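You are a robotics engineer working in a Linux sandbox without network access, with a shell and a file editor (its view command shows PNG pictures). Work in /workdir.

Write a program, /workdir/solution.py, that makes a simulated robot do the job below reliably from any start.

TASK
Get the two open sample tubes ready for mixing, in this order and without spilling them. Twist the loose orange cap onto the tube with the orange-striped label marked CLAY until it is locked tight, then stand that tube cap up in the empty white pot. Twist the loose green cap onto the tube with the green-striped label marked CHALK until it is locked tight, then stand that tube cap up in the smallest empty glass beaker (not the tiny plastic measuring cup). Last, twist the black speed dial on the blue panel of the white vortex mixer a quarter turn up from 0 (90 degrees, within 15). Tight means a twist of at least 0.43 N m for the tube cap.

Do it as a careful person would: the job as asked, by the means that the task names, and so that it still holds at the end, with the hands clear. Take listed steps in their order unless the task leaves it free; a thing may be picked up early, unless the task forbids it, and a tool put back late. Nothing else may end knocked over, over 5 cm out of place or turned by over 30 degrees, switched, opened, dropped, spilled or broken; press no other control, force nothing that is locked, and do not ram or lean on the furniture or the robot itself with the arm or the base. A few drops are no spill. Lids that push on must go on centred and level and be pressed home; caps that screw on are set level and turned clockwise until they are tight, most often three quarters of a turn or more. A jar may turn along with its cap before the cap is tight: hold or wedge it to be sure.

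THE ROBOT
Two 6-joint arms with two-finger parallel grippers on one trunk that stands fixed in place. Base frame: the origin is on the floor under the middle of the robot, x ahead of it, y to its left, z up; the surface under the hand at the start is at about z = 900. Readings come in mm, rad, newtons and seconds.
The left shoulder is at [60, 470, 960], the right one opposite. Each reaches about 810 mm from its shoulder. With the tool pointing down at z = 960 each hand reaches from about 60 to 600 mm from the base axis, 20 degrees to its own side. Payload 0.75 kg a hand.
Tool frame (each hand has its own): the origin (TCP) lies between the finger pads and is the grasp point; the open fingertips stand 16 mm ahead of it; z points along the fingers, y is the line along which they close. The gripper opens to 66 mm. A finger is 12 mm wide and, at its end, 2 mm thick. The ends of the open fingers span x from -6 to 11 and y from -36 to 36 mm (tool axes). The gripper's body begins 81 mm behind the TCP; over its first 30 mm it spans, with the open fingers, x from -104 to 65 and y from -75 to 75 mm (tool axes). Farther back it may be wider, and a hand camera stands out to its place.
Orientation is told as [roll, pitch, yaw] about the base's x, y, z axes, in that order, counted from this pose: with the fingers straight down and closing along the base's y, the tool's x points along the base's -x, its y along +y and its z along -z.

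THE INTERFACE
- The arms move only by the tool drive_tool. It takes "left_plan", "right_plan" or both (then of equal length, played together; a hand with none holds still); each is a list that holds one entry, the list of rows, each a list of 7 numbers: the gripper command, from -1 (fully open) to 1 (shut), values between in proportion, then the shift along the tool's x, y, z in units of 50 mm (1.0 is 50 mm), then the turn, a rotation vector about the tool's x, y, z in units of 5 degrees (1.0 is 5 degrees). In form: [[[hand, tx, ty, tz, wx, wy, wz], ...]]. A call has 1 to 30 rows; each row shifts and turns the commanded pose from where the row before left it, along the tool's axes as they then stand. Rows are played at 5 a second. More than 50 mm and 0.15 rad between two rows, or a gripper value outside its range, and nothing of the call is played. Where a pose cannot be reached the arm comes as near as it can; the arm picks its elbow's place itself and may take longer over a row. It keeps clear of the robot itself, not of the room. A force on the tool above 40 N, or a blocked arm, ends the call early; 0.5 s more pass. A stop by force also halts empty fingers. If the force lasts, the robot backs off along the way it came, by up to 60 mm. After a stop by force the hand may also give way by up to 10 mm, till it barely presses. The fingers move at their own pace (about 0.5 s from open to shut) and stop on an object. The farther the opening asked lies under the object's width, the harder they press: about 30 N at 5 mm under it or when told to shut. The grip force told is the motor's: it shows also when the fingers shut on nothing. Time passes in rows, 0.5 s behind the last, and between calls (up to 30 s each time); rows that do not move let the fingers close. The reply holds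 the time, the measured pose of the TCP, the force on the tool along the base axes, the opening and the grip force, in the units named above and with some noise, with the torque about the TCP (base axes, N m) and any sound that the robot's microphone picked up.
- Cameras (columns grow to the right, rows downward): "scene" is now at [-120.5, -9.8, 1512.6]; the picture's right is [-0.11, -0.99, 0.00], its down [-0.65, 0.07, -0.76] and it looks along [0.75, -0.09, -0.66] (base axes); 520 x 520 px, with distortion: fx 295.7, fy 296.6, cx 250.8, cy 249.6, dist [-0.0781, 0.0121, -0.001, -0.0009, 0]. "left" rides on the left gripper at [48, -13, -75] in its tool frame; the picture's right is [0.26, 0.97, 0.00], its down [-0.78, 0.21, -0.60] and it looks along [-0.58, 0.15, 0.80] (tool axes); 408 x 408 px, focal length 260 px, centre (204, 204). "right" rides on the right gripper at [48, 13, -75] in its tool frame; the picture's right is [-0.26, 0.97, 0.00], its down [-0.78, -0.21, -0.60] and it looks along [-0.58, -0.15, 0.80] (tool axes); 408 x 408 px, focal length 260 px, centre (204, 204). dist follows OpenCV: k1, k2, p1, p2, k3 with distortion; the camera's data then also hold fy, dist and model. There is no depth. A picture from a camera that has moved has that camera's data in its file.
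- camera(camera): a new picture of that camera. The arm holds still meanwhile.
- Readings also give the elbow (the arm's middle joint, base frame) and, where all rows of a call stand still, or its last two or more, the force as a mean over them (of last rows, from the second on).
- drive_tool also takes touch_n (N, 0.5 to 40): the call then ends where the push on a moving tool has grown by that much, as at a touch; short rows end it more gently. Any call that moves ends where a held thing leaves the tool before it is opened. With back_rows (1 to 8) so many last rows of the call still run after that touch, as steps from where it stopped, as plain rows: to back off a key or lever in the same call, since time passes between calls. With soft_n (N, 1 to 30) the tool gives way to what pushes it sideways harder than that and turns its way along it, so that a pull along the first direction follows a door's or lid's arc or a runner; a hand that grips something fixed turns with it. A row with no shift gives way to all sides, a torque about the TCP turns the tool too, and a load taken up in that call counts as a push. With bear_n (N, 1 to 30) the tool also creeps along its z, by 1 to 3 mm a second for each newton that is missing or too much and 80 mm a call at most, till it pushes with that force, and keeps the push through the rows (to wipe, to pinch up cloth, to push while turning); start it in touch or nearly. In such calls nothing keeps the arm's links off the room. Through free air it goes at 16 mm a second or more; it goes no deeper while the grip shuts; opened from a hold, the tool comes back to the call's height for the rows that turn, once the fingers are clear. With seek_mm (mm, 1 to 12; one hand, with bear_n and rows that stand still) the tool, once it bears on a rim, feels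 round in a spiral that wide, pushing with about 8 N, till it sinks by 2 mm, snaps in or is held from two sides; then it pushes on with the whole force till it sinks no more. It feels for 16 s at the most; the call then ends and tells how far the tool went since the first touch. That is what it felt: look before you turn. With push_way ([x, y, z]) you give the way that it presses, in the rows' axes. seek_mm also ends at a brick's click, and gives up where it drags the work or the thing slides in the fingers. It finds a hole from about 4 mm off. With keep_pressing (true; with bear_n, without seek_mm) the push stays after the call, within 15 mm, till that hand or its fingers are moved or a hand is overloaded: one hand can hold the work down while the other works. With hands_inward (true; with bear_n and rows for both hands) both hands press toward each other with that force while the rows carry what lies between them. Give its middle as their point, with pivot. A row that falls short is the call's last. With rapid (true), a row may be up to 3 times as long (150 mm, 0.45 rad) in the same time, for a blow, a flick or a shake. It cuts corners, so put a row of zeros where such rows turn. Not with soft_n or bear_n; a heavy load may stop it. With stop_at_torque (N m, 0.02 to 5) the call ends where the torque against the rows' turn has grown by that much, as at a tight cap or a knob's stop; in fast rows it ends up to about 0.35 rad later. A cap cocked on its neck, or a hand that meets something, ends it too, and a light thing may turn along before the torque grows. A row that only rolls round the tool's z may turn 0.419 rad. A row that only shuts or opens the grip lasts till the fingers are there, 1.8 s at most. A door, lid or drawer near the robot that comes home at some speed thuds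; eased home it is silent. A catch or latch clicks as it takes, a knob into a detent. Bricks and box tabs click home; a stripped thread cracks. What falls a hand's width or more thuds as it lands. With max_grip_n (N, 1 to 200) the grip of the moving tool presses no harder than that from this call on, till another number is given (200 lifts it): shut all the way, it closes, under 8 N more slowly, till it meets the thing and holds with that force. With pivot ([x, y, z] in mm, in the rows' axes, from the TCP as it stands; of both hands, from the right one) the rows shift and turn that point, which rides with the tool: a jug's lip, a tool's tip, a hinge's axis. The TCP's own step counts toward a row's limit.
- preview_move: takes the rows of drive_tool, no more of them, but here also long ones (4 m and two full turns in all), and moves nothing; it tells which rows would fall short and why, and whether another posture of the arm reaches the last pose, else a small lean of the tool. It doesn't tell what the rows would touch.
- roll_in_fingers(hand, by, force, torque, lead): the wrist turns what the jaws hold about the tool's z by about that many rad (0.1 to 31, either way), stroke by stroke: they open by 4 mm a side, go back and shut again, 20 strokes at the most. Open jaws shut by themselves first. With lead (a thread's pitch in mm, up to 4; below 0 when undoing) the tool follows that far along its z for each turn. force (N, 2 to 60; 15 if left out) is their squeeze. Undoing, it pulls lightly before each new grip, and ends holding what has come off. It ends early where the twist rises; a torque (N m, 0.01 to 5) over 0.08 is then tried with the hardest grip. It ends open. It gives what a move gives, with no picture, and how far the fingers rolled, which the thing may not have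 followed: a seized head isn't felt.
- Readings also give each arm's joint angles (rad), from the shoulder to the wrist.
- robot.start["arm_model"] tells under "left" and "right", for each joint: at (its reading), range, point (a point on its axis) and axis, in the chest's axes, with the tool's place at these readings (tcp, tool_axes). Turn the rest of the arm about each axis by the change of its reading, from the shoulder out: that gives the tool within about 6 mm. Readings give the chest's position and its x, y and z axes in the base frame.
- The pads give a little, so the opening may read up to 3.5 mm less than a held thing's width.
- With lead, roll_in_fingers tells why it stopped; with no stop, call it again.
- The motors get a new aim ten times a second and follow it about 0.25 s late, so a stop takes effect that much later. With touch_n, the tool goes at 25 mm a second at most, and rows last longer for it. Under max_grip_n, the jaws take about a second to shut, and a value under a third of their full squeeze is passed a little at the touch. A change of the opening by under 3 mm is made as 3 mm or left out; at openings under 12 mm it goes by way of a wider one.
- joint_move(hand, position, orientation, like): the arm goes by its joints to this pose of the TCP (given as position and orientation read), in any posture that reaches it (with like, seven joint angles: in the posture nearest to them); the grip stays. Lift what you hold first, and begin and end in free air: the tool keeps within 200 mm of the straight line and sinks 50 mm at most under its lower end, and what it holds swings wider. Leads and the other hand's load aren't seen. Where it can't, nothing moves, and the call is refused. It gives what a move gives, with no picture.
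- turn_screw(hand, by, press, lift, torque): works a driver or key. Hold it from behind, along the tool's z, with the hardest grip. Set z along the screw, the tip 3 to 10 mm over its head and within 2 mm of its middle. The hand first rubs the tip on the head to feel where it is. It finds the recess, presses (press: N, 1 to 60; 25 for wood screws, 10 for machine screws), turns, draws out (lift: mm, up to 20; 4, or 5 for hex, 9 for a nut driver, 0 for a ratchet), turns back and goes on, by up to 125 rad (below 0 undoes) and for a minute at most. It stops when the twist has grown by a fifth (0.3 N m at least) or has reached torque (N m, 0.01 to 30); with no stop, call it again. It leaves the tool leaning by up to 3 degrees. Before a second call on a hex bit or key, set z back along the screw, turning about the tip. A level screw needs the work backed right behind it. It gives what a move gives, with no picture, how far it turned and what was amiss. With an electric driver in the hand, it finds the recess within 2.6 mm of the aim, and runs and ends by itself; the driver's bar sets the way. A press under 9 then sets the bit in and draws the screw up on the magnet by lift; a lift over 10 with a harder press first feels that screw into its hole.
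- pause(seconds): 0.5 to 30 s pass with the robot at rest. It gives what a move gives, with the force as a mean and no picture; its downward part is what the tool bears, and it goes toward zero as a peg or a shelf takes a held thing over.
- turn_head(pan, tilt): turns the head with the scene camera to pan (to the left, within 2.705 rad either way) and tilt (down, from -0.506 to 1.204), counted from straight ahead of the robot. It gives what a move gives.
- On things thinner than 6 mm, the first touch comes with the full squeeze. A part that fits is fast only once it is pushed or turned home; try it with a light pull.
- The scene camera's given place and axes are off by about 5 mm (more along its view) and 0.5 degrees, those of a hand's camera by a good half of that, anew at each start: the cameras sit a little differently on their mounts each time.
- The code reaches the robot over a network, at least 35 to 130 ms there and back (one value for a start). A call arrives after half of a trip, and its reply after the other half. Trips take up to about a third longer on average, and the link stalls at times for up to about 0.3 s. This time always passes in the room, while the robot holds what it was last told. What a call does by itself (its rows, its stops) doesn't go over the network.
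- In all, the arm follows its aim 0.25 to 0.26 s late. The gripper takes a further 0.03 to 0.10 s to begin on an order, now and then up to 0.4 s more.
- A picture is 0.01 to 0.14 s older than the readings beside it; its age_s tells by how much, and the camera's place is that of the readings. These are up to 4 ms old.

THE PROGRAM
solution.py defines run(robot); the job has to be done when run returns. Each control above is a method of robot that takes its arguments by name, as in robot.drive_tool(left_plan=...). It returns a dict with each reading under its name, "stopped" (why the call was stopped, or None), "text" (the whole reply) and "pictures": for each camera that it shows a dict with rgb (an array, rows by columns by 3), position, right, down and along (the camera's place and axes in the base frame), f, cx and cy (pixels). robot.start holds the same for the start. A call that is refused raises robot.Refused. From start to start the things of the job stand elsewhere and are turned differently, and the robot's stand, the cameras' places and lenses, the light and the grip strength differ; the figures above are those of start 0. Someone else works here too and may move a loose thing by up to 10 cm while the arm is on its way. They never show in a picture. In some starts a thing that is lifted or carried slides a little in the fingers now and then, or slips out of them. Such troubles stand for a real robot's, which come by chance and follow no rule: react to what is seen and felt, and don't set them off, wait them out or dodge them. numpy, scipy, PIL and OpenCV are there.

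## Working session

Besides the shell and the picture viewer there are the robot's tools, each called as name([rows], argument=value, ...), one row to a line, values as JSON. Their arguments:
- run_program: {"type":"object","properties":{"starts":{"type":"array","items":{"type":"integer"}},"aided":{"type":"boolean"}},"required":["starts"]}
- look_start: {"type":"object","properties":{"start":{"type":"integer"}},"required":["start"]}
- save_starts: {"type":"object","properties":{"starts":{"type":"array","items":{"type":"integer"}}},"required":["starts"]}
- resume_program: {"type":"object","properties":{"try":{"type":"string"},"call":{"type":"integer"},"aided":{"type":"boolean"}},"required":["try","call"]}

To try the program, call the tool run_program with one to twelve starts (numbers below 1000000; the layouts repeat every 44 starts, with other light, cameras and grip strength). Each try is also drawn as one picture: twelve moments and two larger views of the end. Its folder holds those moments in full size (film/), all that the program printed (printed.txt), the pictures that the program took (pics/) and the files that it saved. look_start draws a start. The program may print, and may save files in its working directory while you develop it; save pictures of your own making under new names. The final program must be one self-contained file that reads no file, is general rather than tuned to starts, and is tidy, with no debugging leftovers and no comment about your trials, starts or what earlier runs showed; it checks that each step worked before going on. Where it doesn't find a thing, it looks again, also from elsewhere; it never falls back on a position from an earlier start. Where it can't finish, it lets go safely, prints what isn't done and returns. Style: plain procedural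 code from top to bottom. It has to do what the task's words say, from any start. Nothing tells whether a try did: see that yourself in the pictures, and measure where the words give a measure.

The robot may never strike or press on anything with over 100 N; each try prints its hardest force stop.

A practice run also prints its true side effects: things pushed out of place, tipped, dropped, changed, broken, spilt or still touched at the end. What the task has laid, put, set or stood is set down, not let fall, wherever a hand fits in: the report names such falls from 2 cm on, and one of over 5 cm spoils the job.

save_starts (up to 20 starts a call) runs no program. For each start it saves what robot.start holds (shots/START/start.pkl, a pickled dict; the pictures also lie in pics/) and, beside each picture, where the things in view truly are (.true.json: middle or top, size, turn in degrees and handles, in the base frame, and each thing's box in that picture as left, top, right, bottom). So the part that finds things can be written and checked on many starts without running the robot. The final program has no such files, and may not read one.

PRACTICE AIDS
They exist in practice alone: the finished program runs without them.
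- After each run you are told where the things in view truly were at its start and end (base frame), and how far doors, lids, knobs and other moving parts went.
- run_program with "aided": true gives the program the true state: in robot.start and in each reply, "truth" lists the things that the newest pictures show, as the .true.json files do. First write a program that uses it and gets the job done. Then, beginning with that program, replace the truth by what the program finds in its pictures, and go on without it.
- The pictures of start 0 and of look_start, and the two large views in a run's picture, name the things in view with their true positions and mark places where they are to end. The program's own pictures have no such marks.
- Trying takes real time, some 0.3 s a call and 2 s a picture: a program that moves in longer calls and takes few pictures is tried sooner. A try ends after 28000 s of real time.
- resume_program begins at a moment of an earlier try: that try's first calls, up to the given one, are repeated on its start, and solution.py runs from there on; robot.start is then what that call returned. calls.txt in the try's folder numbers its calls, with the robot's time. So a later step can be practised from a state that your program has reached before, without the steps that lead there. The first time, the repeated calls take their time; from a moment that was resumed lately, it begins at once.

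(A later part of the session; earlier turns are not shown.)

View /workdir/tmp/a.png

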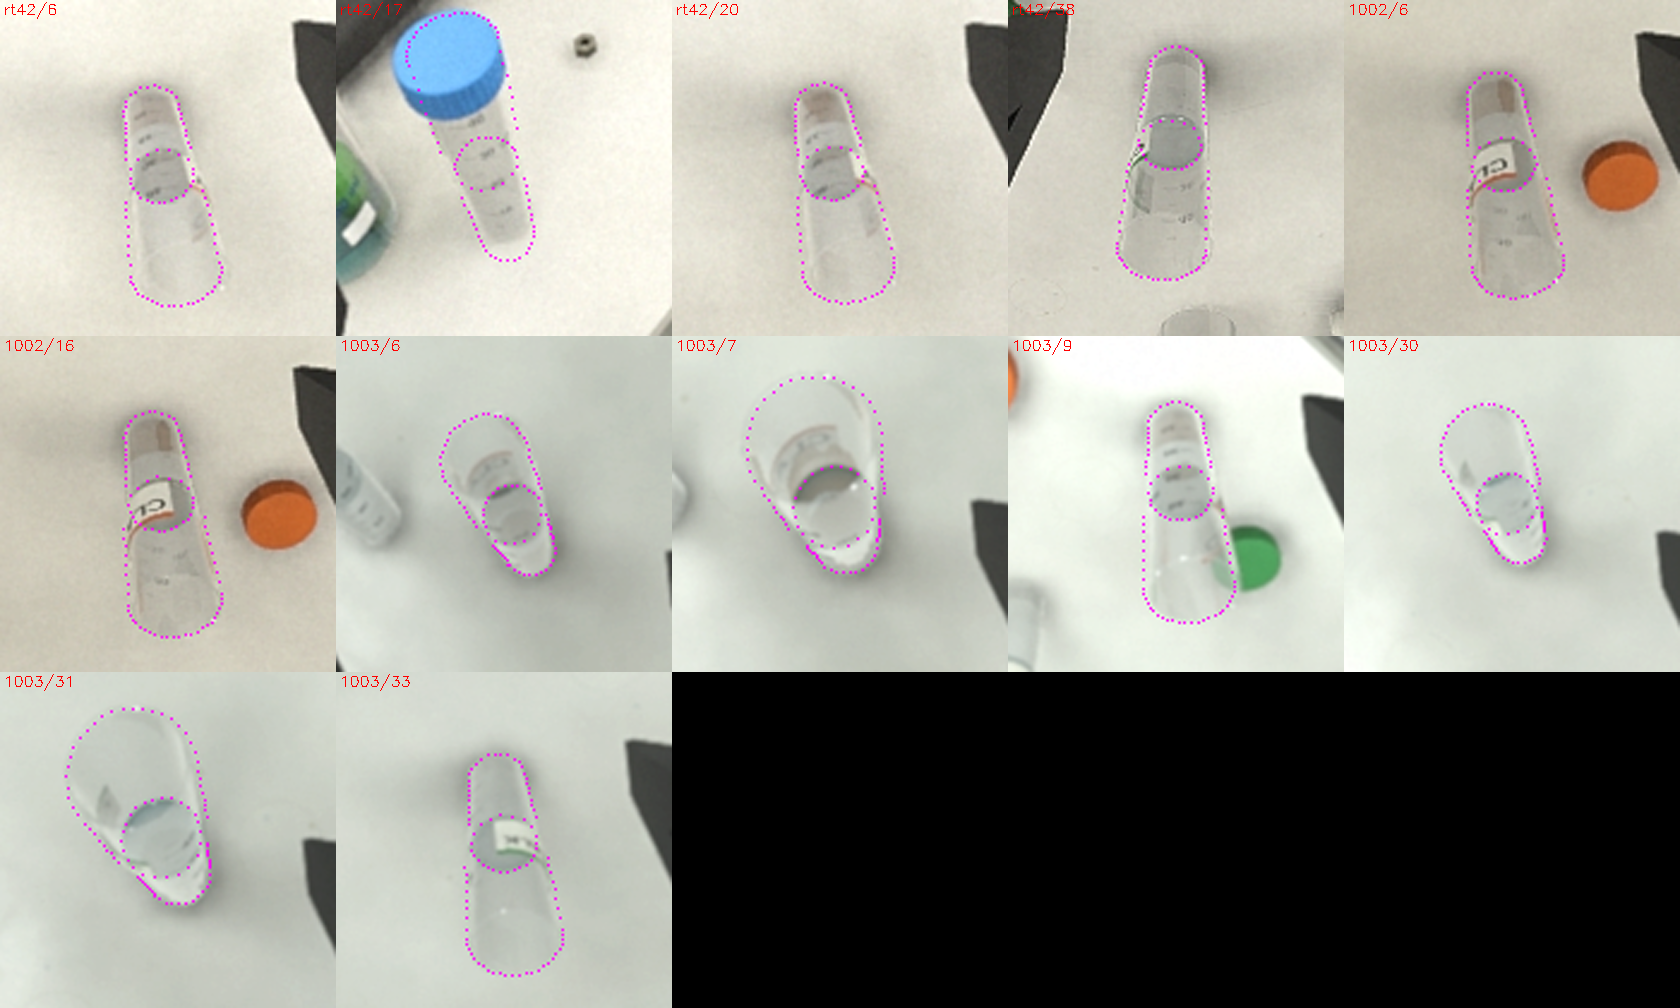

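```bash
cd /workdir; ls; wc -l src/*.py; cat tools/mk.sh; cat exp/dev.py; ls runs | tail -20
```

```text
__pycache__
dev
exp
pics
runs
shots
solution.py
src
start0
tmp
tools
   43 src/0_head.py
  245 src/a_arm.py
   90 src/b_view.py
  168 src/c_outline.py
  151 src/d_survey.py
  263 src/e_plan.py
  363 src/f_steps.py
    1 src/y_note.py
   41 src/z_run.py
 1365 total
#!/bin/bash
# mk.sh exp/dev.py : dev build (all parts + harness + experiment); mk.sh : plain build (notes still in)
cd /workdir
(for f in src/[0-9a-z]_*.py; do cat $f; [ $f != src/z_run.py ] && echo && echo; done) > solution.py
if [ -n "$1" ]; then (echo; echo "import pickle"; cat "$@") >> solution.py; fi
python3 -m py_compile solution.py && echo built
import os, traceback
_run, _n = run, [0]
def _fmt(x):
    if isinstance(x, dict): return ''
    if isinstance(x, np.ndarray): return np.array2string(x, precision=3 if abs(x).max() < 0.3 else 1, suppress_small=True, separator=',').replace(' ', '')
    if isinstance(x, (float, np.floating)): return '%.2f' % x
    if isinstance(x, (tuple, list)): return '(' + ' '.join(map(_fmt, x)) + ')'
    return str(x)[:90]
_views = []
def note(kind, *a):
    tag = ''
    views = [x for x in a if isinstance(x, dict)]
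    if views:
        v = views[0]; _n[0] += 1; tag = '#%d' % _n[0]
        im = np.clip(np.exp(v['colours']) - 12, 0, 255).astype(np.uint8)[..., ::-1].copy()
        _views.append((_n[0], kind, [x for x in a if not isinstance(x, dict)], dict({k: x for k, x in v.items() if k not in ('colours', 'grey', 'open')}, rgb=im[..., ::-1].copy(), open=v['open'].astype(np.uint8)), {k: x for k, x in state['reading'].items() if k not in ('pictures', 'text')}))
        if kind in ('measure', 'confirm') and a[0] in SHAPES:
            f, ax = apparent(v, np.r_[a[3], a[4]][None], -PANEL[2] if a[0] == 'dial' else UP)
            for p in outline(v, SHAPES[a[0]], f, ax).reshape(-1, 2)[::2]:
                if 0 <= p[0] < 407 and 0 <= p[1] < 407: im[int(round(p[1])), int(round(p[0]))] = (0, 0, 255)
        if kind == 'survey':
            for nm, p in state['places'].items(): cv2.drawMarker(im, tuple(int(x) for x in project(v, p)), (0, 0, 255), 0, 6)
            a = [nm[:5] + _fmt(np.round(p[:2])) for nm, p in state['places'].items()]
        os.makedirs('dbg', exist_ok=True); cv2.imwrite('dbg/%d.png' % _n[0], im)
    with open('dbg.txt', 'a') as f: f.write('%d/%.0f %s%s %s\n' % (state['robot'].count, state['reading']['clock'], kind, tag, ' '.join(map(_fmt, a))))
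class Counter:
    def __init__(s, r): s.r, s.start, s.Refused, s.count, s.log = r, r.start, r.Refused, 0, []
    def __getattr__(s, n):
        def f(**k):
            r = getattr(s.r, n)(**k); s.count += 1
            s.log.append((n, k, {a: b for a, b in r.items() if a != 'pictures'}))
            if n != 'camera':
                x = [l for l in r['text'].split('\n') if l and not l.startswith(('left_', 'right_', 'chest', 'head', 'clock')) and 'joints allow' not in l]
                if x or r['stopped']: note('reply', n, r['stopped'], *x)
            return r
        return f
def attempt(step, *arguments):
    if step not in (stand_clear, rise):
        note('STEP', step.__name__, arguments)
        pickle.dump({k: v for k, v in state.items() if k not in ('robot', 'reading')}, open('state_%d.pkl' % state['robot'].count, 'wb'))
    try:
        step(*arguments); return True
    except (Trouble, state['robot'].Refused) as trouble:
        note('TROUBLE', step.__name__, str(trouble)); print(step.__name__, str(trouble)[:150]); return False
_follow, _moves = follow, []
def follow(hand, poses, **o):
    q0, w0, p0 = joints(hand), state['way'][hand].copy(), pose(hand)
    r = _follow(hand, poses, **o)
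    _moves.append((state['robot'].count, hand, p0, poses[-1], pose(hand), w0, state['way'][hand].copy(), q0, len(poses), r))
    return r
def run(robot):
    c = Counter(robot)
    try: _run(c)
    except Exception: note('CRASH'); print(traceback.format_exc()[-900:])
    finally: pickle.dump(_views, open('views.pkl', 'wb')); pickle.dump(_moves, open('moves.pkl', 'wb')); pickle.dump(c.log, open('log.pkl', 'wb'))
024_start10
024_start13
024_start15
024_start2
024_start22
024_start23
024_start29
024_start30
024_start35
024_start39
024_start43
024_start6
025_start42
026_start42
027_start42
028_start42
029_start1001
029_start1002
029_start1003
029_start1004
```

```bash
cd /workdir; cat src/0_head.py src/a_arm.py
```

```text
"""Cap two sample tubes, stand them in the pot and the beaker, and set the mixer's dial."""
import warnings
from itertools import product

import cv2
import numpy as np
from scipy.optimize import least_squares
from scipy.spatial import cKDTree
from scipy.spatial.distance import cdist
from scipy.spatial.transform import Rotation

warnings.filterwarnings("ignore", message="Gimbal lock")

# The robot (mm, rad).
HANDS = ("left", "right")
SHOULDER = {"left": np.array([60.0, 470, 960]), "right": np.array([60.0, -470, 960])}
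UPPER_ARM, FOREARM, HAND_LENGTH, ELBOW_BEND = 305.85, 300.0, 199.7, 0.196
JOINT_LOW = np.array([-3.0, -1.75, 0.1, -3.0, -1.78, -3.0])
JOINT_HIGH = np.array([3.0, 1.2, 3.0, 3.0, 2.17, 3.0])
JOINT_DEADBAND = np.array([0.0008, 0.0012, 0.0015, 0.003, 0.003, 0.004])
TOOL_DOWN = np.diag([-1.0, 1.0, -1.0])
FULL_OPENING = 66.0
FINGER_OUTLINE = np.array([[12.4, 13.6, -6], [9.2, 0, 16], [-1.2, 0, 16], [-11.9, 2.9, -14]])
UP = np.array([0.0, 0.0, 1.0])

# The things (mm).
TABLE = 900.0
JOBS = (("CLAY tube", "orange cap", "pot"), ("CHALK tube", "green cap", "beaker"))
THINGS = ("pot", "orange cap", "green cap", "dial", "CLAY tube", "CHALK tube", "beaker")
SIZES = {"tube": (15, 110), "capped tube": (18, 114), "cap": (18, 12), "pot": (32, 90), "beaker": (28, 71)}
RIM, CAP_SEAT = 110.0, 101.5
DIAL_HEIGHT, DIAL_DIP, DIAL_TURN = 53.0, 0.63, np.pi / 2

state = {}


class Trouble(Exception):
    """A step didn't work as meant."""


def form(name):
    """What a thing is, apart from its colour."""
    return "capped tube" if name in state["capped"] else name.split()[-1]
# ---------------------------------------------------------------- arm geometry

def turn(axis, angle):
    """Rotation matrix about a unit axis."""
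    return Rotation.from_rotvec(np.multiply(axis, angle)).as_matrix()


def turn_y(angle):
    c, s = np.cos(angle), np.sin(angle)
    return np.array([[c, 0, s], [0, 1, 0], [-s, 0, c]])


def turn_z(angle):
    c, s = np.cos(angle), np.sin(angle)
    return np.array([[c, -s, 0], [s, c, 0], [0, 0, 1]])


def rotvec(matrix):
    return Rotation.from_matrix(matrix).as_rotvec()


def unit(v):
    return v / np.linalg.norm(v, axis=-1, keepdims=True)


def at_height(point, z):
    return np.array([point[0], point[1], z], float)


def tool_axes(heading, dip, roll=0.0):
    """Tool pointing along a heading and dipping under the horizon, its camera underneath."""
    return turn_z(heading) @ turn_y(dip + np.pi / 2) @ turn_z(roll)


def other(hand):
    return HANDS[hand == "left"]


def outward(hand, point):
    """Heading from a hand's shoulder to a point."""
    return np.arctan2(point[1] - SHOULDER[hand][1], point[0] - SHOULDER[hand][0])


def span(hand, point):
    """Horizontal distance from a hand's shoulder to a point."""
    return np.hypot(point[1] - SHOULDER[hand][1], point[0] - SHOULDER[hand][0])


def forward(hand, q):
    """TCP, tool axes and elbow for six joint angles."""
    base = turn_z(q[0])
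    elbow = SHOULDER[hand] + (base @ turn_y(q[1] + ELBOW_BEND))[:, 2] * UPPER_ARM
    forearm = base @ turn_y(q[1] + q[2])
    axes = forearm @ turn_z(q[3]) @ turn_y(q[4]) @ turn_z(q[5])
    return elbow + forearm[:, 2] * FOREARM + axes[:, 2] * HAND_LENGTH, axes, elbow


def inverse(hand, point, axes, near=None):
    """Joint angles for a pose (elbow up, wrist nearest to `near`); None if out of reach."""
    wrist = point - axes[:, 2] * HAND_LENGTH - SHOULDER[hand]
    cosine = (wrist @ wrist - UPPER_ARM ** 2 - FOREARM ** 2) / (2 * UPPER_ARM * FOREARM)
    if abs(cosine) > 0.992:
        return None
    bend = np.arccos(cosine)
    heading = np.arctan2(wrist[1], wrist[0])
    lean = (np.arctan2(np.hypot(wrist[0], wrist[1]), wrist[2])
            - np.arctan2(FOREARM * np.sin(bend), UPPER_ARM + FOREARM * cosine))
    local = (turn_z(heading) @ turn_y(lean + bend)).T @ axes
    pitch, twist = np.arccos(np.clip(local[2, 2], -1, 1)), np.arctan2(local[1, 2], local[0, 2])
    if abs(twist - (0.0 if near is None else near[3])) > np.pi / 2:
        pitch, twist = -pitch, twist - np.pi * np.sign(twist)
    rest = (turn_z(twist) @ turn_y(pitch)).T @ local
    q = np.array([heading, lean - ELBOW_BEND, bend + ELBOW_BEND,
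                  twist, pitch, np.arctan2(rest[1, 0], rest[0, 0])])
    return q if np.all((q > JOINT_LOW) & (q < JOINT_HIGH)) else None


def posture(hand, point, axes, near=None):
    """Joint angles for a pose that has to be within reach."""
    q = inverse(hand, point, axes, near)
    if q is None:
        raise Trouble(f"the {hand} arm can't reach {np.round(point)}")
    return q


def give(q):
    """How far each soft joint sags under gravity, and how far friction makes it trail."""
    angles = np.cumsum([q[1], q[2], q[4]]) + [ELBOW_BEND, 0, 0]
    load = np.sin(angles) @ [0.61, 0.60, 0.20]
    sag = np.array([0, 0.026 * load, 0.006, 0, 0.004 * np.sin(angles[2]), 0])
    drag = np.array([0.0025, 0.004 + 0.0135 * load, 0.006, 0.0025, 0.0035, 0.0025])
    return sag, drag


# ---------------------------------------------------------------- moving

def call(name, **arguments):
    """Use one control of the robot and keep its readings."""
    try:
        reply = getattr(state["robot"], name)(**arguments)
    except state["robot"].Refused as refusal:
        raise Trouble(f"the robot refused: {refusal}") from None
    if "clock" in reply:
        state["reading"] = reply
    return reply


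def pose(hand):
    reading = state["reading"]
    angles = Rotation.from_euler("xyz", reading[hand + "_orientation"])
    return np.array(reading[hand + "_position"]), angles.as_matrix() @ TOOL_DOWN


def joints(hand):
    q = np.delete(state["reading"][hand + "_joint angles"], 2)
    return q * [-1, 1, 1, -1, 1, -1] if hand == "left" else q


def gap(hand):
    return state["reading"][hand + "_finger_gap"]


def rows_between(hand, start, end):
    """The rows that take the commanded pose from start to end."""
    shift, spin = end[0] - start[0], rotvec(start[1].T @ end[1])
    count = int(max(np.linalg.norm(shift) / 48, np.linalg.norm(spin) / 0.145)) + 1
    rows = []
    for k in range(count):
        axes = start[1] @ turn(spin, k / count)
        step = np.r_[axes.T @ shift / 50, np.degrees(spin) / 5] / count
        rows.append([state["grip"][hand]] + step.tolist())
    return rows


def follow(hand, poses, **options):
    """Drive through poses, a row each, leading every joint by its sag and its friction."""
    q = inverse(hand, *pose(hand), joints(hand))
    q = joints(hand) if q is None else q
    way = state["way"][hand].copy()
    sag, drag = give(q)
    aim = forward(hand, q - sag + drag * way)
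    rows, ways = [], []
    for point, axes in poses:
        goal = posture(hand, point, axes, q)
        moving = abs(goal - q) > JOINT_DEADBAND
        way = np.where(moving, np.sign(goal - q), way)
        q = np.where(moving, goal, q)
        sag, drag = give(q)
        last, aim = aim, forward(hand, q - sag + drag * way)
        new = rows_between(hand, last, aim)
        rows += new
        ways += [way] * len(new)
    for k in range(0, len(rows), 30):
        reply = call("drive_tool", **{hand + "_plan": [rows[k:k + 30]]}, **options)
        if reply["stopped"]:
            slacken(hand)
            return reply["stopped"]
        state["way"][hand] = ways[min(k + 29, len(rows) - 1)]
    return None


def slacken(hand):
    """Note that the robot has made the measured pose its commanded one."""
    sag, drag = give(joints(hand))
    state["way"][hand] = np.clip(sag / drag, -1, 1)


def line(start, end, step=30.0, spin_step=0.11):
    """Poses along a straight line, easing into the last one."""
    spin = rotvec(end[1] @ start[1].T)
    count = max(np.linalg.norm(end[0] - start[0]) / step, np.linalg.norm(spin) / spin_step)
    shares = np.arange(1, int(count) + 2) / (int(count) + 1)
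    if count > 0.6:
        shares = np.r_[shares[:-1], 1 - 0.3 * shares[0], 1]
    return [(start[0] + (end[0] - start[0]) * s, turn(spin, s) @ start[1]) for s in shares]


def move(hand, point, axes=None, within=1.5, step=30.0):
    """Go straight to a pose and correct until the readings lie near enough to it."""
    axes = pose(hand)[1] if axes is None else axes
    for attempt in range(5):
        here = pose(hand)
        off = np.linalg.norm(point - here[0])
        askew = np.linalg.norm(rotvec(axes @ here[1].T))
        if off < within and askew < 0.008 + 0.004 * within:
            break
        stopped = follow(hand, line(here, (point, axes), step))
        if stopped:
            raise Trouble(f"the {hand} hand was stopped: {stopped}")


def lifted(hand, q, share=1.0):
    """A posture a good way higher: lifted about the shoulder or, close to that, straight up."""
    point, axes, _ = forward(hand, q)
    near = span(hand, point - HAND_LENGTH * axes[:, 2]) < 270
    straight = inverse(hand, point + 130 * share * UP, axes, q) if near else None
    return q - [0, 0.3 * share, 0, 0, 0, 0] if straight is None else straight


def raised(hand, q, height=1195):
    """A posture lifted until the hand is high over everything."""
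    while forward(hand, q)[0][2] < height:
        q = lifted(hand, q, 0.1)
    return q


def swing(hand, q):
    """Go by the joints to a posture in free air, no lower than the way's ends."""
    start, goal = pose(hand), forward(hand, q)[:2]
    poses = [start]
    for between in np.linspace(joints(hand), q, 200):
        point, axes, _ = forward(hand, raised(hand, between, min(start[0][2], goal[0][2]) - 15))
        if np.linalg.norm(point - poses[-1][0]) > 36 or np.trace(axes @ poses[-1][1].T) < 1 + 2 * np.cos(0.115):
            poses.append((point, axes))
    stopped = follow(hand, poses[1:] + [goal])
    note("swing", hand, abs(joints(hand) - q).max()) if abs(joints(hand) - q).max() > 0.1 else 0
    if stopped:
        raise Trouble(f"the {hand} arm was stopped: {stopped}")


def go_to(hand, point, axes):
    """From high up, swing over a pose and come down to it."""
    state["parked"].discard(hand)
    swing(hand, raised(hand, posture(hand, point, axes)))
    move(hand, point, axes, within=5)


def rise(hand):
    move(hand, *forward(hand, raised(hand, joints(hand)))[:2], within=25)


def park(*hands):
    """Take hands out of the way of the scene camera and of each other."""
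    for hand in hands:
        if hand not in state["parked"]:
            side = 1 if hand == "left" else -1
            swing(hand, inverse(hand, np.array([280, 400 * side, 1200.0]), tool_axes(-0.3 * side, 1.4)))
            state["parked"].add(hand)


def set_grip(hand, opening, **options):
    """Ask for an opening in mm; 0 shuts the fingers."""
    state["grip"][hand] = float(np.clip(1 - 2 * opening / FULL_OPENING, -1, 1))
    row = [state["grip"][hand], 0, 0, 0, 0, 0, 0]
    call("drive_tool", **{hand + "_plan": [[row]]}, **options)
```

```bash
cd /workdir; cat src/b_view.py src/c_outline.py
```

```text
# ---------------------------------------------------------------- pictures

def view_of(picture):
    """A picture with its camera's place, axes and lens, and its colours on a log scale."""
    colours = np.log(np.asarray(picture["rgb"], np.float32) + 12)
    place = np.array(picture["position"], float)
    return {"place": place, "pivot": place,
            "axes": np.array([picture["right"], picture["down"], picture["along"]], float).T,
            "focal": np.array([picture["f"], picture.get("fy", picture["f"])], float),
            "centre": np.array([picture["cx"], picture["cy"]], float),
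            "dist": picture.get("dist"), "colours": colours, "grey": colours.mean(2),
            "open": np.pad(np.ones(np.subtract(colours.shape[:2], 4), np.float32), 2)}


def project(view, points):
    """Pixels of points in the base frame."""
    local = (points - view["place"]) @ view["axes"]
    flat = local[..., :2] / np.maximum(local[..., 2:], 1.0)
    if view["dist"] is not None:
        k1, k2, p1, p2, k3 = view["dist"]
        r2 = (flat ** 2).sum(-1, keepdims=True)
        gain = 1 + r2 * (k1 + r2 * (k2 + r2 * k3)) + 2 * (flat @ [[p2], [p1]])
        flat = flat * gain + r2 * [p2, p1]
    return view["centre"] + view["focal"] * flat


def sample(image, pixels):
    """Interpolated values of an image at an array of pixels."""
    flat = pixels.reshape(-1, 2).astype(np.float32)
    padded = np.resize(flat, (len(flat) // 1024 + 1, 1024, 2))
    values = cv2.remap(image, padded, None, cv2.INTER_LINEAR, borderMode=cv2.BORDER_REPLICATE)
    return values.reshape(-1, *image.shape[2:])[:len(flat)].reshape(pixels.shape[:-1] + image.shape[2:])


def hues(view):
    """Brightness, redness and blueness of each pixel, relative to the white things in the picture."""
    low, high = np.percentile(view["grey"][view["open"] > 0], [70, 95])
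    white = np.median(view["colours"][(view["grey"] >= low) & (view["grey"] <= high)], 0)
    return (view["colours"] - white) @ np.float32([[1 / 3, 1, 0], [1 / 3, -1, -1], [1 / 3, 0, 1]])


def finger_corners(hand):
    """The corners of both fingers' outlines in the base frame, as the readings place them."""
    point, axes = pose(hand)
    corners = (FINGER_OUTLINE + [0, gap(hand) / 2, 0]) * np.array([[[1, -1, 1]], [[1, 1, 1]]])
    return point + corners @ axes.T


def hand_view(hand, picture):
    """A hand camera's picture, its place corrected and the fingers masked out."""
    view = view_of(picture)
    view["pivot"], axes = pose(hand)
    view["place"] = view["place"] + axes @ state["eye"][hand]
    hidden = np.zeros(view["open"].shape, np.uint8)
    for back, tip, heel, root in project(view, finger_corners(hand)):
        wedge = [tip + 600 * unit(back - tip), tip, heel, heel + 600 * unit(root - heel)]
        cv2.fillPoly(hidden, [np.round(wedge).astype(np.int32)], 1)
    view["open"] *= 1 - cv2.dilate(hidden, np.ones((7, 7), np.uint8))
    return view


def look(hand):
    """Take a picture with a hand's camera."""
    picture = call("camera", camera=hand)["pictures"][hand]
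    if hand not in state["calibrated"] and calibrate_eye(hand, hand_view(hand, picture)):
        state["calibrated"].add(hand)
    return hand_view(hand, picture)


def calibrate_eye(hand, view):
    """Find how far a hand's camera sits from its given place, by the fingertips against the table."""
    corners = finger_corners(hand)
    along = np.diff(corners, axis=1)[:, :, None]
    points = corners[:, :-1, None] + np.linspace(0.1, 0.9, 6)[:, None] * along
    shift = np.zeros(3)
    for reach in (22, 14, 8, 4):
        pixels = project(view, points - shift)
        normals = unit(project(view, points - shift + 0.01 * along) - pixels) @ [[0, 1], [-1, 0]]
        normals[0] *= -1
        offsets = np.arange(-reach, reach + 0.1, 0.25)
        across = pixels[..., None, :] + normals[..., None, :] * offsets[:, None]
        rise = np.gradient(sample(cv2.GaussianBlur(np.exp(view["grey"]), (0, 0), 0.7), across), axis=-1)
        edges = pixels + normals * offsets[rise.argmax(-1)][..., None]
        fit = least_squares(lambda s: ((project(view, points - s) - edges) * normals).sum(-1).ravel(),
                            shift, loss="soft_l1")
        shift = fit.x
    if np.mean(abs(fit.fun) < 1) < 0.9:
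        return False
    state["eye"][hand] = state["eye"][hand] + shift @ pose(hand)[1]
    return True
# ---------------------------------------------------------------- fitting the outlines of round things

def ring(height, radius, start, end, pieces, kind):
    """Pieces of a circle. Its near half runs from -1 to 1, its far half from 1 to 3."""
    marks = np.linspace(start, end, pieces + 1)
    return [(height, height, radius, radius, a, b, *kind) for a, b in zip(marks, marks[1:])]


def flanks(low, high, low_radius, high_radius, pieces, kind):
    """Pieces of the two sides of a round thing's silhouette."""
    heights, radii = np.linspace(low, high, pieces + 1), np.linspace(low_radius, high_radius, pieces + 1)
    left = [(heights[k], heights[k + 1], radii[k], radii[k + 1], 1, 1, *kind) for k in range(pieces)]
    return left + [(b, a, s, r, -1, -1, *kind) for a, b, r, s, *_ in left]


def puck(low, high, radius):
    """The outline of a dark disc, seen from above."""
    return ring(high, radius, 1, 3, 8, DARKER) + flanks(low, high, radius, radius, 1, DARKER) + ring(low, radius, -1, 1, 8, DARKER)


def outline(view, shape, feet, axes):
    """Pixels along the pieces of a shape's outline, for each of many poses."""
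    shares = np.linspace(0, 1, 5)
    height, radius, mark = (shape[:, k, None] + (shape[:, k + 1] - shape[:, k])[:, None] * shares for k in (0, 2, 4))
    toward = view["place"] - feet
    toward = toward - axes * (toward * axes).sum(1, keepdims=True)
    distance = np.linalg.norm(toward, axis=1)[:, None, None]
    graze = np.arccos(np.minimum(1.1 * radius.max() / distance, 0.98))
    angle = graze * np.clip(mark, -1, 1) + (np.pi - graze) * np.maximum(mark - 1, 0)
    frame = np.stack([unit(toward), np.cross(axes, unit(toward)), axes], 1)
    local = np.stack(np.broadcast_arrays(radius * np.cos(angle), radius * np.sin(angle), height), -1)
    return project(view, feet[:, None, None] + local @ frame[:, None])


def relief(view, blur):
    """The picture's fine detail, scaled so that faint and strong edges count alike."""
    detail = cv2.GaussianBlur(view["grey"], (0, 0), blur) - cv2.GaussianBlur(view["grey"], (0, 0), 2.5 * blur + 0.5)
    detail *= view["open"]
    grain = np.median(abs(detail[view["open"] > 0]))
    return detail / np.sqrt(cv2.GaussianBlur(detail ** 2, (0, 0), 2 * blur + 1) + (3 * grain + 0.001) ** 2)


def evidence(view, detail, width, shape, feet, axes):
    """How well the picture shows a shape in each of many poses, up to 1."""
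    pixels = outline(view, shape, feet, axes)
    along = np.diff(pixels, axis=2)
    length = np.linalg.norm(along, axis=-1) + 1e-6
    middles = pixels[:, :, :-1] + along / 2
    outward_step = along[..., ::-1] * [-width, width] / length[..., None]
    inside, on, outside = ((sample(detail, middles + k * outward_step) * length).sum(2) / length.sum(2) for k in (-1, 0, 1))
    step, dark_line = (outside - inside) / 2, (outside + inside) / 3 - on / 1.5
    strength = shape[:, 6] * step + shape[:, 7] * dark_line + shape[:, 8] * np.hypot(step, dark_line)
    weight = np.sqrt(length.sum(2))
    return (weight * np.tanh(strength)).sum(1) / weight.sum(1)


def climb(score, start, spread, rounds=10):
    """Maximise a score of many parameters by sampling in a shrinking cloud."""
    random = np.random.default_rng(0)
    best, cloud = np.array(start, float), np.diag(np.square(spread))
    for _ in range(rounds):
        tries = np.vstack([best, random.multivariate_normal(best, cloud, 300)])
        scores = score(tries)
        elite = tries[np.argsort(-scores)[:25]]
        best, cloud = elite.mean(0), 0.25 * cloud + 1.1 * np.cov(elite.T)
    return best, score(best[None])[0]


def apparent(view, poses, axis=UP):
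    """Where things and their axes seem to be when the hand is truly tipped by the last two numbers."""
    tip = np.c_[poses[:, 3:], 0 * poses[:, 0]]
    return poses[:, :3] - np.cross(tip, poses[:, :3] - view["pivot"]), unit(axis - np.cross(tip, axis))


def fit_upright(view, shape, guess, reach, tip=(0.0, 0.0), tip_doubt=0.05, height_doubt=2.5, axis=UP):
    """Find a standing thing near a guess; gives its score, its foot and the camera's tipping."""
    prior, doubt = np.r_[guess, tip], np.array([0.7 * reach, 0.7 * reach, height_doubt, tip_doubt, tip_doubt])
    pixel = np.linalg.norm(guess + shape[:, 0].mean() * UP - view["place"]) / view["focal"][0]
    soft, sharp = (view, relief(view, 1.3), 2.2), (view, relief(view, 0.7), 1.2)

    def score(poses, picture=sharp):
        return evidence(*picture, shape, *apparent(view, poses, axis)) - 0.012 * (((poses - prior) / doubt) ** 2).sum(1)

    random, batches = np.random.default_rng(0), 2 + int((reach / pixel / 25) ** 2)
    tries = prior + doubt * np.c_[random.uniform(-1.4, 1.4, (1000 * batches, 2)), random.normal(0, 0.7, (1000 * batches, 3))]
    rough = np.concatenate([score(batch, soft) for batch in np.split(tries, batches)])
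    spread, fits = np.r_[3 * pixel, 3 * pixel, 0.5 * doubt[2:]], []
    for _, start in peaks(rough, tries, 5 * pixel, 4):
        start = climb(lambda poses: score(poses, soft), start, spread, 6)[0]
        fits.append(climb(score, start, 0.5 * spread))
    best, value = max(fits, key=lambda fit: fit[1])
    return value, best[:3], best[3:]


def peaks(scores, places, apart, count):
    """The best-scored places, no two close together."""
    best = []
    while len(best) < count and len(scores):
        top = scores.argmax()
        best.append((scores[top], places[top]))
        far = np.linalg.norm(places[:, :2] - places[top, :2], axis=1) > apart
        scores, places = scores[far], places[far]
    return best


DARKER, BRIGHTER, DARK_LINE, ANY_EDGE = (1.5, 0, 0), (-1.5, 0, 0), (0, 1.5, 0), (0, 0, 1.2)
TUBE_FOOT = flanks(0, 40, 12.3, 13, 2, BRIGHTER) + ring(0, 12.3, -1, 1, 3, BRIGHTER)
SHAPES = {
    "tube": (ring(RIM, 14.1, 1, 3, 6, DARKER) + flanks(70, RIM, 14.4, 14.1, 2, DARKER) + TUBE_FOOT
             + ring(55, 12, 1, 3, 4, DARKER) + ring(55, 12, -1, 1, 2, DARKER)),
    "distant tube": (ring(RIM, 14.1, 1, 3, 2, DARKER) + flanks(0, RIM, 13, 14, 4, DARKER)
                     + ring(0, 13, -1, 1, 2, DARKER) + ring(55, 12, 1, 3, 2, DARKER)),
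    "side of tube": flanks(10, RIM, 13.4, 14.2, 7, ANY_EDGE) + ring(RIM, 14.2, -1, 1, 4, ANY_EDGE),
    "cap": puck(0, 12, 17.8),
    "capped tube": puck(CAP_SEAT, CAP_SEAT + 12, 17.8) + TUBE_FOOT,
    "dial": puck(-14, 0, 13.3),
    "rim": flanks(75, RIM, 14.1, 14.2, 3, ANY_EDGE) + ring(RIM, 14.2, -1, 1, 8, DARKER),
    "cap from below": (ring(0, 15.3, -1, 1, 8, BRIGHTER) + flanks(0, 12, 17.8, 17.8, 2, ANY_EDGE)
                       + ring(0, 17.8, -1, 1, 6, ANY_EDGE) + ring(12, 17.8, -1, 1, 6, ANY_EDGE)),
    "pot": ring(90, 28.5, -1, 3, 12, DARKER) + ring(0, 28, -1, 1, 3, ANY_EDGE) + flanks(5, 85, 28, 31, 2, ANY_EDGE),
    "distant pot": ring(90, 27, -1, 3, 8, DARKER) + ring(0, 29, -1, 1, 3, DARKER) + flanks(5, 85, 29, 31, 2, ANY_EDGE),
    "beaker": (ring(70, 26.5, -1, 1, 8, DARK_LINE) + ring(70, 26.5, 1, 3, 6, DARK_LINE)
               + flanks(25, 65, 24, 24, 1, ANY_EDGE)),
    "distant beaker": ring(70, 26.5, -1, 1, 4, DARK_LINE) + flanks(5, 70, 23, 24, 2, DARK_LINE),
}
SHAPES = {name: np.array(pieces) for name, pieces in SHAPES.items()}


# ---------------------------------------------------------------- matching painted things

def circle(centre, radius, across=np.eye(3)[:2]):
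    """Points round a circle in the plane of two directions."""
    angles = np.arange(12) * np.pi / 6
    return centre + radius * np.c_[np.cos(angles), np.sin(angles)] @ across


def on_panel(spots, depth=14.0):
    """Points given leftward and upward on the mixer's panel, from the table under its knob's face."""
    spots = np.reshape(spots, (-1, 2))
    return DIAL_HEIGHT * UP + spots @ PANEL[:2] + depth * PANEL[2]


def cap_pattern(paint, low):
    return [(paint, circle((low + 12) * UP, 5)), (paint, circle((low + 9) * UP, 13)), ("white", circle((low + 6) * UP, 30))]


def painted(hue, paint):
    """How closely each pixel matches a paint, from 0 to 1."""
    return np.exp(-0.5 * (((hue - np.float32(PAINTS[paint])) / np.float32([0.3, 0.15, 0.15])) ** 2).sum(-1))


def resemblance(view, hue, kind, feet):
    """How well the picture shows a kind's pattern of paints at each of many places, from 0 to 1."""
    shares = [sample(painted(hue, paint), project(view, feet[:, None] + points)).mean(1)
              for paint, points in PATTERNS[kind]]
    return np.prod(shares, 0) ** (1 / len(shares))


PAINTS = {"orange": (-0.65, 0.58, -0.55), "green": (-0.7, -0.57, -0.42), "blue": (-0.72, -0.28, 0.19),
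          "black": (-1.25, 0, 0.04), "white": (-0.1, 0, 0)}
PANEL = np.array([[0, 1, 0], [np.sin(DIAL_DIP), 0, np.cos(DIAL_DIP)], [np.cos(DIAL_DIP), 0, -np.sin(DIAL_DIP)]])
PATTERNS = {
    "orange cap": cap_pattern("orange", 0), "CLAY tube": cap_pattern("orange", CAP_SEAT),
    "green cap": cap_pattern("green", 0), "CHALK tube": cap_pattern("green", CAP_SEAT),
    "dial": [("black", on_panel(circle(0, 8, np.eye(2)), 0)),
             ("blue", on_panel([(y, z) for y in (-21, 22, 66) for z in (-20, -10, 0, 10)])),
             ("white", on_panel([(y, z) for y in (-15, 5, 25, 45, 65) for z in (-35, 36)]))],
}
```

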